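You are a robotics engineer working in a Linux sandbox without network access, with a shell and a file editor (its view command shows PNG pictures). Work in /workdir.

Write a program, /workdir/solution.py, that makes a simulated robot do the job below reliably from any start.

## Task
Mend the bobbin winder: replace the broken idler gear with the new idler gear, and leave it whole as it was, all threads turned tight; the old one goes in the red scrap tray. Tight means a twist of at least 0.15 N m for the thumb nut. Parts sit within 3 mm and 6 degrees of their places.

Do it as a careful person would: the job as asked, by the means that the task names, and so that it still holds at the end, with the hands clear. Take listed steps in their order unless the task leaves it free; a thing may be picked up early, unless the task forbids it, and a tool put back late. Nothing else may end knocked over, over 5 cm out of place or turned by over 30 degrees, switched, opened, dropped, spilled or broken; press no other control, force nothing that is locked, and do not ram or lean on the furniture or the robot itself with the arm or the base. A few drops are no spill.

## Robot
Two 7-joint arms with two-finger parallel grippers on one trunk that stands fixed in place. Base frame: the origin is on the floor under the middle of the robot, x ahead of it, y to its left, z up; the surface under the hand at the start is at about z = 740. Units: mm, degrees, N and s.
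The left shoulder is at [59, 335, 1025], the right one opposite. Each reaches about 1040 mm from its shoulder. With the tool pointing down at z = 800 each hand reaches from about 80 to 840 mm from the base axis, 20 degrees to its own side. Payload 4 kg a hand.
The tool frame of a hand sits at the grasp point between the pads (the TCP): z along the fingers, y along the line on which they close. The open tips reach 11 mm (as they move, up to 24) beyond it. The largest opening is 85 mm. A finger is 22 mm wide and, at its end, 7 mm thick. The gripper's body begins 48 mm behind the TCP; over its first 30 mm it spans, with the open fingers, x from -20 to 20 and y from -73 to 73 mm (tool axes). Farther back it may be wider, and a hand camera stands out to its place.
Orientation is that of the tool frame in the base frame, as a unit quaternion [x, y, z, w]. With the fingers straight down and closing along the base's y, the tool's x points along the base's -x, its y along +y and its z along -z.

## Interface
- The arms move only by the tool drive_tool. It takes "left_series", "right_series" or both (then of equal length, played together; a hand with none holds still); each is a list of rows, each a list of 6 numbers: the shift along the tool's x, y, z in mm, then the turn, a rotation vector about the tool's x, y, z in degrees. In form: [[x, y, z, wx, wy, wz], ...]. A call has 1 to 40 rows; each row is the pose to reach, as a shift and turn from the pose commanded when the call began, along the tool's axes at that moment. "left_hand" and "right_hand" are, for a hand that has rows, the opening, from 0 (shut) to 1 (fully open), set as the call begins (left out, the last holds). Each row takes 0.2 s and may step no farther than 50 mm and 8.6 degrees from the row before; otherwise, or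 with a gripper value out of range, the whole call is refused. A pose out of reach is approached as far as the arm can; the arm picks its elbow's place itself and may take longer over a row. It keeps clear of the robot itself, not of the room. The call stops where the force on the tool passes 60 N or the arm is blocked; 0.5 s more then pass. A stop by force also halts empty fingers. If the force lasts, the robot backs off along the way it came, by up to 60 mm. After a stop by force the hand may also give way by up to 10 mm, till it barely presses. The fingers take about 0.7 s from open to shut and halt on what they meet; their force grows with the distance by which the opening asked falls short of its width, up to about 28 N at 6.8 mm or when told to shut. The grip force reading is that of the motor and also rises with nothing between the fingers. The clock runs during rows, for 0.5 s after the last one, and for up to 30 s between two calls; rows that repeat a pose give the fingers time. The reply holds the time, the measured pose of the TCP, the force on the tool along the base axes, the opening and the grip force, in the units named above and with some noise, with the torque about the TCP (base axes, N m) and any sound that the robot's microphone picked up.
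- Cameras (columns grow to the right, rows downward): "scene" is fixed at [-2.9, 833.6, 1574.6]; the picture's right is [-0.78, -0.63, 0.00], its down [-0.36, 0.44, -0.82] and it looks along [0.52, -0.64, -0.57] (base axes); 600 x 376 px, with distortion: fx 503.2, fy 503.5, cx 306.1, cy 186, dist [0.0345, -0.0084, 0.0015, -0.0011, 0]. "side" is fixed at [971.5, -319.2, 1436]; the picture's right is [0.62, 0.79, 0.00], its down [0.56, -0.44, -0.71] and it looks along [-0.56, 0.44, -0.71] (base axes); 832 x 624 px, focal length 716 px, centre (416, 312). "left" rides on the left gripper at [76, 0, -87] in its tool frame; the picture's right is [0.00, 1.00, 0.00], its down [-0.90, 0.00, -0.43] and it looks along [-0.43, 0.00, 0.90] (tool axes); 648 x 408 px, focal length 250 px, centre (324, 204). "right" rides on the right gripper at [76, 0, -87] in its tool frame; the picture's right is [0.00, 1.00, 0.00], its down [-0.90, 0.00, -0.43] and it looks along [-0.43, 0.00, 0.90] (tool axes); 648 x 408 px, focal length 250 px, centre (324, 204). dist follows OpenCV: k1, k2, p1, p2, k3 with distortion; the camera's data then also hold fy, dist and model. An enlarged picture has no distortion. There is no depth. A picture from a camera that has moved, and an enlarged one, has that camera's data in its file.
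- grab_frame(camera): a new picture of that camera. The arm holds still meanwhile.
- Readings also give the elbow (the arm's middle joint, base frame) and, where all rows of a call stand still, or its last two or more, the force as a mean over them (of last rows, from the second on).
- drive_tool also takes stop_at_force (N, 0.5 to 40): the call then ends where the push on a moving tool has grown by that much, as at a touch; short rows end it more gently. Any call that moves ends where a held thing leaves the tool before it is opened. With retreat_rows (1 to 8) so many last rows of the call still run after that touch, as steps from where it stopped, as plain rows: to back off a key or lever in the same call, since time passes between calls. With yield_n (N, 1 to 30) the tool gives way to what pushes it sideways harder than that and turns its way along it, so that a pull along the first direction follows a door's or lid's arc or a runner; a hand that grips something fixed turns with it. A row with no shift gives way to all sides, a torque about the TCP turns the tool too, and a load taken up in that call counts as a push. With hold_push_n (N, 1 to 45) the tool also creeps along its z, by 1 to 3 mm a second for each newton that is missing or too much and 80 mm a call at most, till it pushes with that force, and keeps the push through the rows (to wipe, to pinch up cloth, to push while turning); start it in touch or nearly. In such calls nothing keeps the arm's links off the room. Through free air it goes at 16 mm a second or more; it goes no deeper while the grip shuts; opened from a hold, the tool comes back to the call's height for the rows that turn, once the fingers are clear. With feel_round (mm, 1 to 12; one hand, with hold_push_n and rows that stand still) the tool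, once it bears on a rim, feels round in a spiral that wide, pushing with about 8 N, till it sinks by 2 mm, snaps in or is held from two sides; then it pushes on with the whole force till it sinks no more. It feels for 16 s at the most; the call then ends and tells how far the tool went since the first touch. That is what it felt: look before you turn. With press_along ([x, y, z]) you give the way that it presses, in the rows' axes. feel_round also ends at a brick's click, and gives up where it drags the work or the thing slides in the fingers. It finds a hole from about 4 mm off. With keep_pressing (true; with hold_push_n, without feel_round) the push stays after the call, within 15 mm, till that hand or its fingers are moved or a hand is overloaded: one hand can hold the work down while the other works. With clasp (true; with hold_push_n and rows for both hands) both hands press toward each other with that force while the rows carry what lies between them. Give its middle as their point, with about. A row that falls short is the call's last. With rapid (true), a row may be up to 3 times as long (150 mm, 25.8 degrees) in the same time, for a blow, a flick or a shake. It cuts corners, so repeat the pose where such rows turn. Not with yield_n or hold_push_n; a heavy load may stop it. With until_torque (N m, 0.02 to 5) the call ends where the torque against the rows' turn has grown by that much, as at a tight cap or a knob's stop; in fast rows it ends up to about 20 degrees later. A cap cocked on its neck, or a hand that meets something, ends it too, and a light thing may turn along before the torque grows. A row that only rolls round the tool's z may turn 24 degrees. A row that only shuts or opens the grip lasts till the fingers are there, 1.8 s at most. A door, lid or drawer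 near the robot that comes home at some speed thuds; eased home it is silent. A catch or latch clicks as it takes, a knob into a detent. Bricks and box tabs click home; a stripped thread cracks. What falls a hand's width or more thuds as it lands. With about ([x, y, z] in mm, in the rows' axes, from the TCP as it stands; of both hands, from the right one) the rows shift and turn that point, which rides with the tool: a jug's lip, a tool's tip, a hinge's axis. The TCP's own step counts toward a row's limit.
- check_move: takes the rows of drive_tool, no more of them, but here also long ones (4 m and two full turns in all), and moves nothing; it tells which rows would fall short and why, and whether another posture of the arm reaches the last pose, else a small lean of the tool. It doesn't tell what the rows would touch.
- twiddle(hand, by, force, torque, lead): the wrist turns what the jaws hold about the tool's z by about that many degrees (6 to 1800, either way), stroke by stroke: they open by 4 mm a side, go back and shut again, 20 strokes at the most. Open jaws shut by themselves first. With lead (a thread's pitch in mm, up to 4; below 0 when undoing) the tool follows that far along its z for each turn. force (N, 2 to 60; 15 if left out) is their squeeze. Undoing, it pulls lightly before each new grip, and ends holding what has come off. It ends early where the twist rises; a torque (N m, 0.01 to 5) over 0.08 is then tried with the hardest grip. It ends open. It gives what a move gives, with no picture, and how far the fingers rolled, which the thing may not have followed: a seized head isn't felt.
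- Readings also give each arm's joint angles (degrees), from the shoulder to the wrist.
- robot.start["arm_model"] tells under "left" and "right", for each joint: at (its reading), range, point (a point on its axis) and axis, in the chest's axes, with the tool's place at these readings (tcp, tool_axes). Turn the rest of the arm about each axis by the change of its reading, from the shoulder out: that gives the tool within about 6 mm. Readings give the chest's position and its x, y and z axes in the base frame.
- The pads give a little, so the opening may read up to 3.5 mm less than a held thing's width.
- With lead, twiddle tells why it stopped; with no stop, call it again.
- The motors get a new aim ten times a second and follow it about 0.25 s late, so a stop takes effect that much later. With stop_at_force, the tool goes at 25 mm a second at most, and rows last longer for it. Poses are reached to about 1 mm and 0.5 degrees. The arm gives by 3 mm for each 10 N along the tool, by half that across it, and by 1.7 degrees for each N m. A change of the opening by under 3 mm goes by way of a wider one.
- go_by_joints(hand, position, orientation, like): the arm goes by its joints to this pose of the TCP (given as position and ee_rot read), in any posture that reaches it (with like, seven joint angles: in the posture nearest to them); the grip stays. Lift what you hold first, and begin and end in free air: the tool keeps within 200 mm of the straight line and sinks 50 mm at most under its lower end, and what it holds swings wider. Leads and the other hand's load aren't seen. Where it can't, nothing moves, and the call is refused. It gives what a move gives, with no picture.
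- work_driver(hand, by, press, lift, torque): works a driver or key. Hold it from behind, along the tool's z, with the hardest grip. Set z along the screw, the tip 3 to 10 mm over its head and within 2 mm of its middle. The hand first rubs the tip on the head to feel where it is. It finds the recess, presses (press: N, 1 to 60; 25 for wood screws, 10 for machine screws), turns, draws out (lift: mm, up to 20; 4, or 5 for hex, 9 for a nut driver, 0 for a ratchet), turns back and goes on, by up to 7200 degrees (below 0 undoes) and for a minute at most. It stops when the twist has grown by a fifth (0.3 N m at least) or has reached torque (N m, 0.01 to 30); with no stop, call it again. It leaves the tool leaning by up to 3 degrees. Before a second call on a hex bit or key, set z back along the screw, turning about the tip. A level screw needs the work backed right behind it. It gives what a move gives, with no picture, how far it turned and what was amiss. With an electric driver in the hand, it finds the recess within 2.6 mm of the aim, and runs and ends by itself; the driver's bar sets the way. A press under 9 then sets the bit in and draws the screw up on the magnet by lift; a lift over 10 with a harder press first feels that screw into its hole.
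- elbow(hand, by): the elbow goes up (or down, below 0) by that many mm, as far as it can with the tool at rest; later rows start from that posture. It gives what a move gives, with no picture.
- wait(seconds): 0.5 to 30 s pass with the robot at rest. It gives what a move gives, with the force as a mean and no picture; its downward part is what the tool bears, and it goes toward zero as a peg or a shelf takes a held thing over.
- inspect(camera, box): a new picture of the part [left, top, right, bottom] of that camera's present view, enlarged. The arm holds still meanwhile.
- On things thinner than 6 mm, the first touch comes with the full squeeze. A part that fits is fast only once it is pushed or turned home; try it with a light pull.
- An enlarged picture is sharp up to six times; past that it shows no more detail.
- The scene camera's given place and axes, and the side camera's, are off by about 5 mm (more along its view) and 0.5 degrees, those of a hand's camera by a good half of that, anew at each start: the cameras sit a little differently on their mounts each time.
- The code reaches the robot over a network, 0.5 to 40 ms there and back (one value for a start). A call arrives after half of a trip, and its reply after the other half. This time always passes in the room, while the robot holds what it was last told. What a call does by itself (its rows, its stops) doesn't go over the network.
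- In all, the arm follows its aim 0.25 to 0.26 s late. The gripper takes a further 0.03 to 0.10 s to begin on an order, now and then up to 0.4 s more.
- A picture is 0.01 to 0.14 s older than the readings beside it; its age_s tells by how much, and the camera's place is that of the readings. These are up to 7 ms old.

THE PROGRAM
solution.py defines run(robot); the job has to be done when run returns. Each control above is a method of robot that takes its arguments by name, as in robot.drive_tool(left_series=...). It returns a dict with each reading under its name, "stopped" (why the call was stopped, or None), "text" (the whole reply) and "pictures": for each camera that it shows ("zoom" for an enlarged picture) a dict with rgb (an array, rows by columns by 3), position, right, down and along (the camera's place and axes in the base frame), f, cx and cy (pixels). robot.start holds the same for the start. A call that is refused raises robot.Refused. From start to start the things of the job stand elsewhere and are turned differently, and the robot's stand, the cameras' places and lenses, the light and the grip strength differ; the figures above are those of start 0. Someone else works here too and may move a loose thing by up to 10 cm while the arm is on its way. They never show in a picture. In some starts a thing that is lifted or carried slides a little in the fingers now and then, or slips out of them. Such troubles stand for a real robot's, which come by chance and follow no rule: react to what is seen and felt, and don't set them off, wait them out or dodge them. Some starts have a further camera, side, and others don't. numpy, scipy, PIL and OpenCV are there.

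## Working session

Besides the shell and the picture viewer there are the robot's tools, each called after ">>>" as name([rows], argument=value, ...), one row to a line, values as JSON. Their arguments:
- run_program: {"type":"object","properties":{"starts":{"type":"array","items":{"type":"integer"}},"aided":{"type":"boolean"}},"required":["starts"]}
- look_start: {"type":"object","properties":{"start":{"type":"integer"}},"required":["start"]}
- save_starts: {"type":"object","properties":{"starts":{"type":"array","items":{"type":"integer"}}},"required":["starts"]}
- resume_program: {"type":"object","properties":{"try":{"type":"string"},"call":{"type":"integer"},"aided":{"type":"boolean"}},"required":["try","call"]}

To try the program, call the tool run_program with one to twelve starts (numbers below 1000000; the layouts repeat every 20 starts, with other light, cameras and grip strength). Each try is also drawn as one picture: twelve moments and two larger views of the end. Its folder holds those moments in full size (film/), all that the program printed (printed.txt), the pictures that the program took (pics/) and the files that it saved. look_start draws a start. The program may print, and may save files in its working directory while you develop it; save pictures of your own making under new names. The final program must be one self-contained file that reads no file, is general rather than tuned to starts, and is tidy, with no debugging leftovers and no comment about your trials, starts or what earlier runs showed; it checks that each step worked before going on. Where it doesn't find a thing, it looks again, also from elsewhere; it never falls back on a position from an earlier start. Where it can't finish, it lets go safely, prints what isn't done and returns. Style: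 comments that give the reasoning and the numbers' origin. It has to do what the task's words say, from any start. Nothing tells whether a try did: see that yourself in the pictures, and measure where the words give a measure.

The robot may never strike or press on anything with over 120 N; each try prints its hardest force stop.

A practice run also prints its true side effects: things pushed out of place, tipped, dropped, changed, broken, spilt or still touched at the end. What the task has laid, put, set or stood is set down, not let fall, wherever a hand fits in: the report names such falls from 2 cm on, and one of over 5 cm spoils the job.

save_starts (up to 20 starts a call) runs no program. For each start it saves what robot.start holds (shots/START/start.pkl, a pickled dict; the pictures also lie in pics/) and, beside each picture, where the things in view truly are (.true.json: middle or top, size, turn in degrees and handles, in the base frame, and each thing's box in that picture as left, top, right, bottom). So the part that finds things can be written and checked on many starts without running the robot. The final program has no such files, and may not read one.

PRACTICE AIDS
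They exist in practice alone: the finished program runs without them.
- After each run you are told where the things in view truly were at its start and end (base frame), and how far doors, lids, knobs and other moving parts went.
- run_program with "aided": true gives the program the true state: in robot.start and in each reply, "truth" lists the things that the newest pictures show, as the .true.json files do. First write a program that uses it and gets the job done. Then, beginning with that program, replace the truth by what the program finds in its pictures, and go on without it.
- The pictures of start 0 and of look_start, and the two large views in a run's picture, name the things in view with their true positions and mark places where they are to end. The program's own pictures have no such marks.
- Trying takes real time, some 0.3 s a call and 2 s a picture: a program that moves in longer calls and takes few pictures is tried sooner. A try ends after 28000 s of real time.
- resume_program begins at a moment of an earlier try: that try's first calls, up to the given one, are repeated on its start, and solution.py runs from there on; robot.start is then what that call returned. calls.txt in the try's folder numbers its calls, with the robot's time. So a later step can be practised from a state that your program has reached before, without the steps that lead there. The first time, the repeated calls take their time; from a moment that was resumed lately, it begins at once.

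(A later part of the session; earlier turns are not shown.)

View /workdir/dev/m258.png

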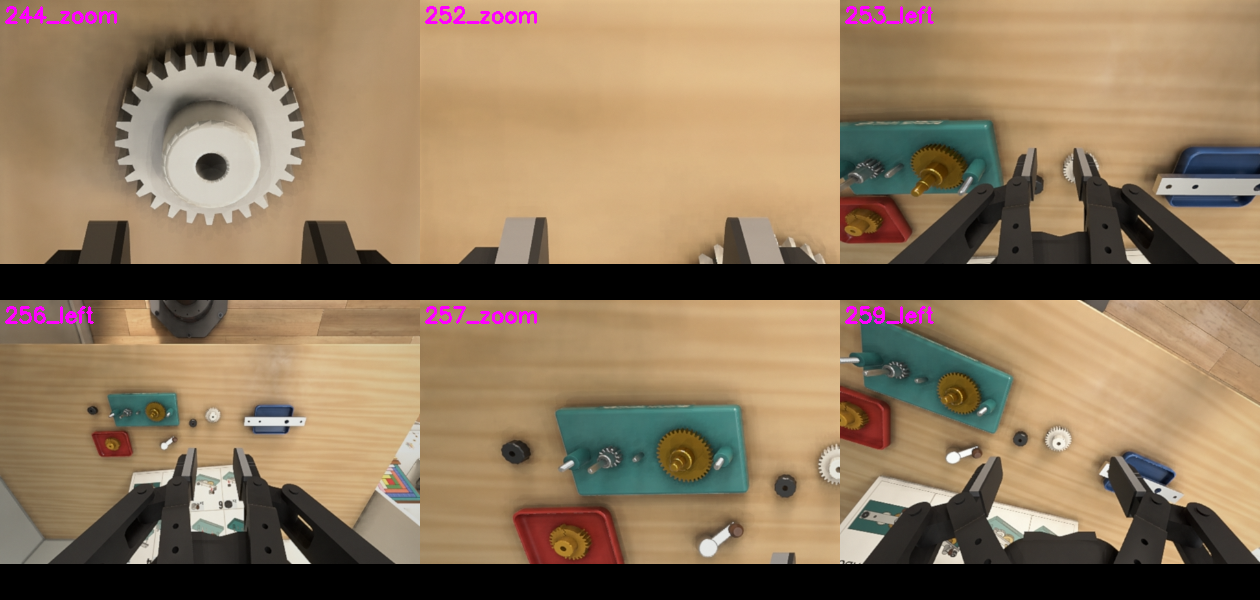

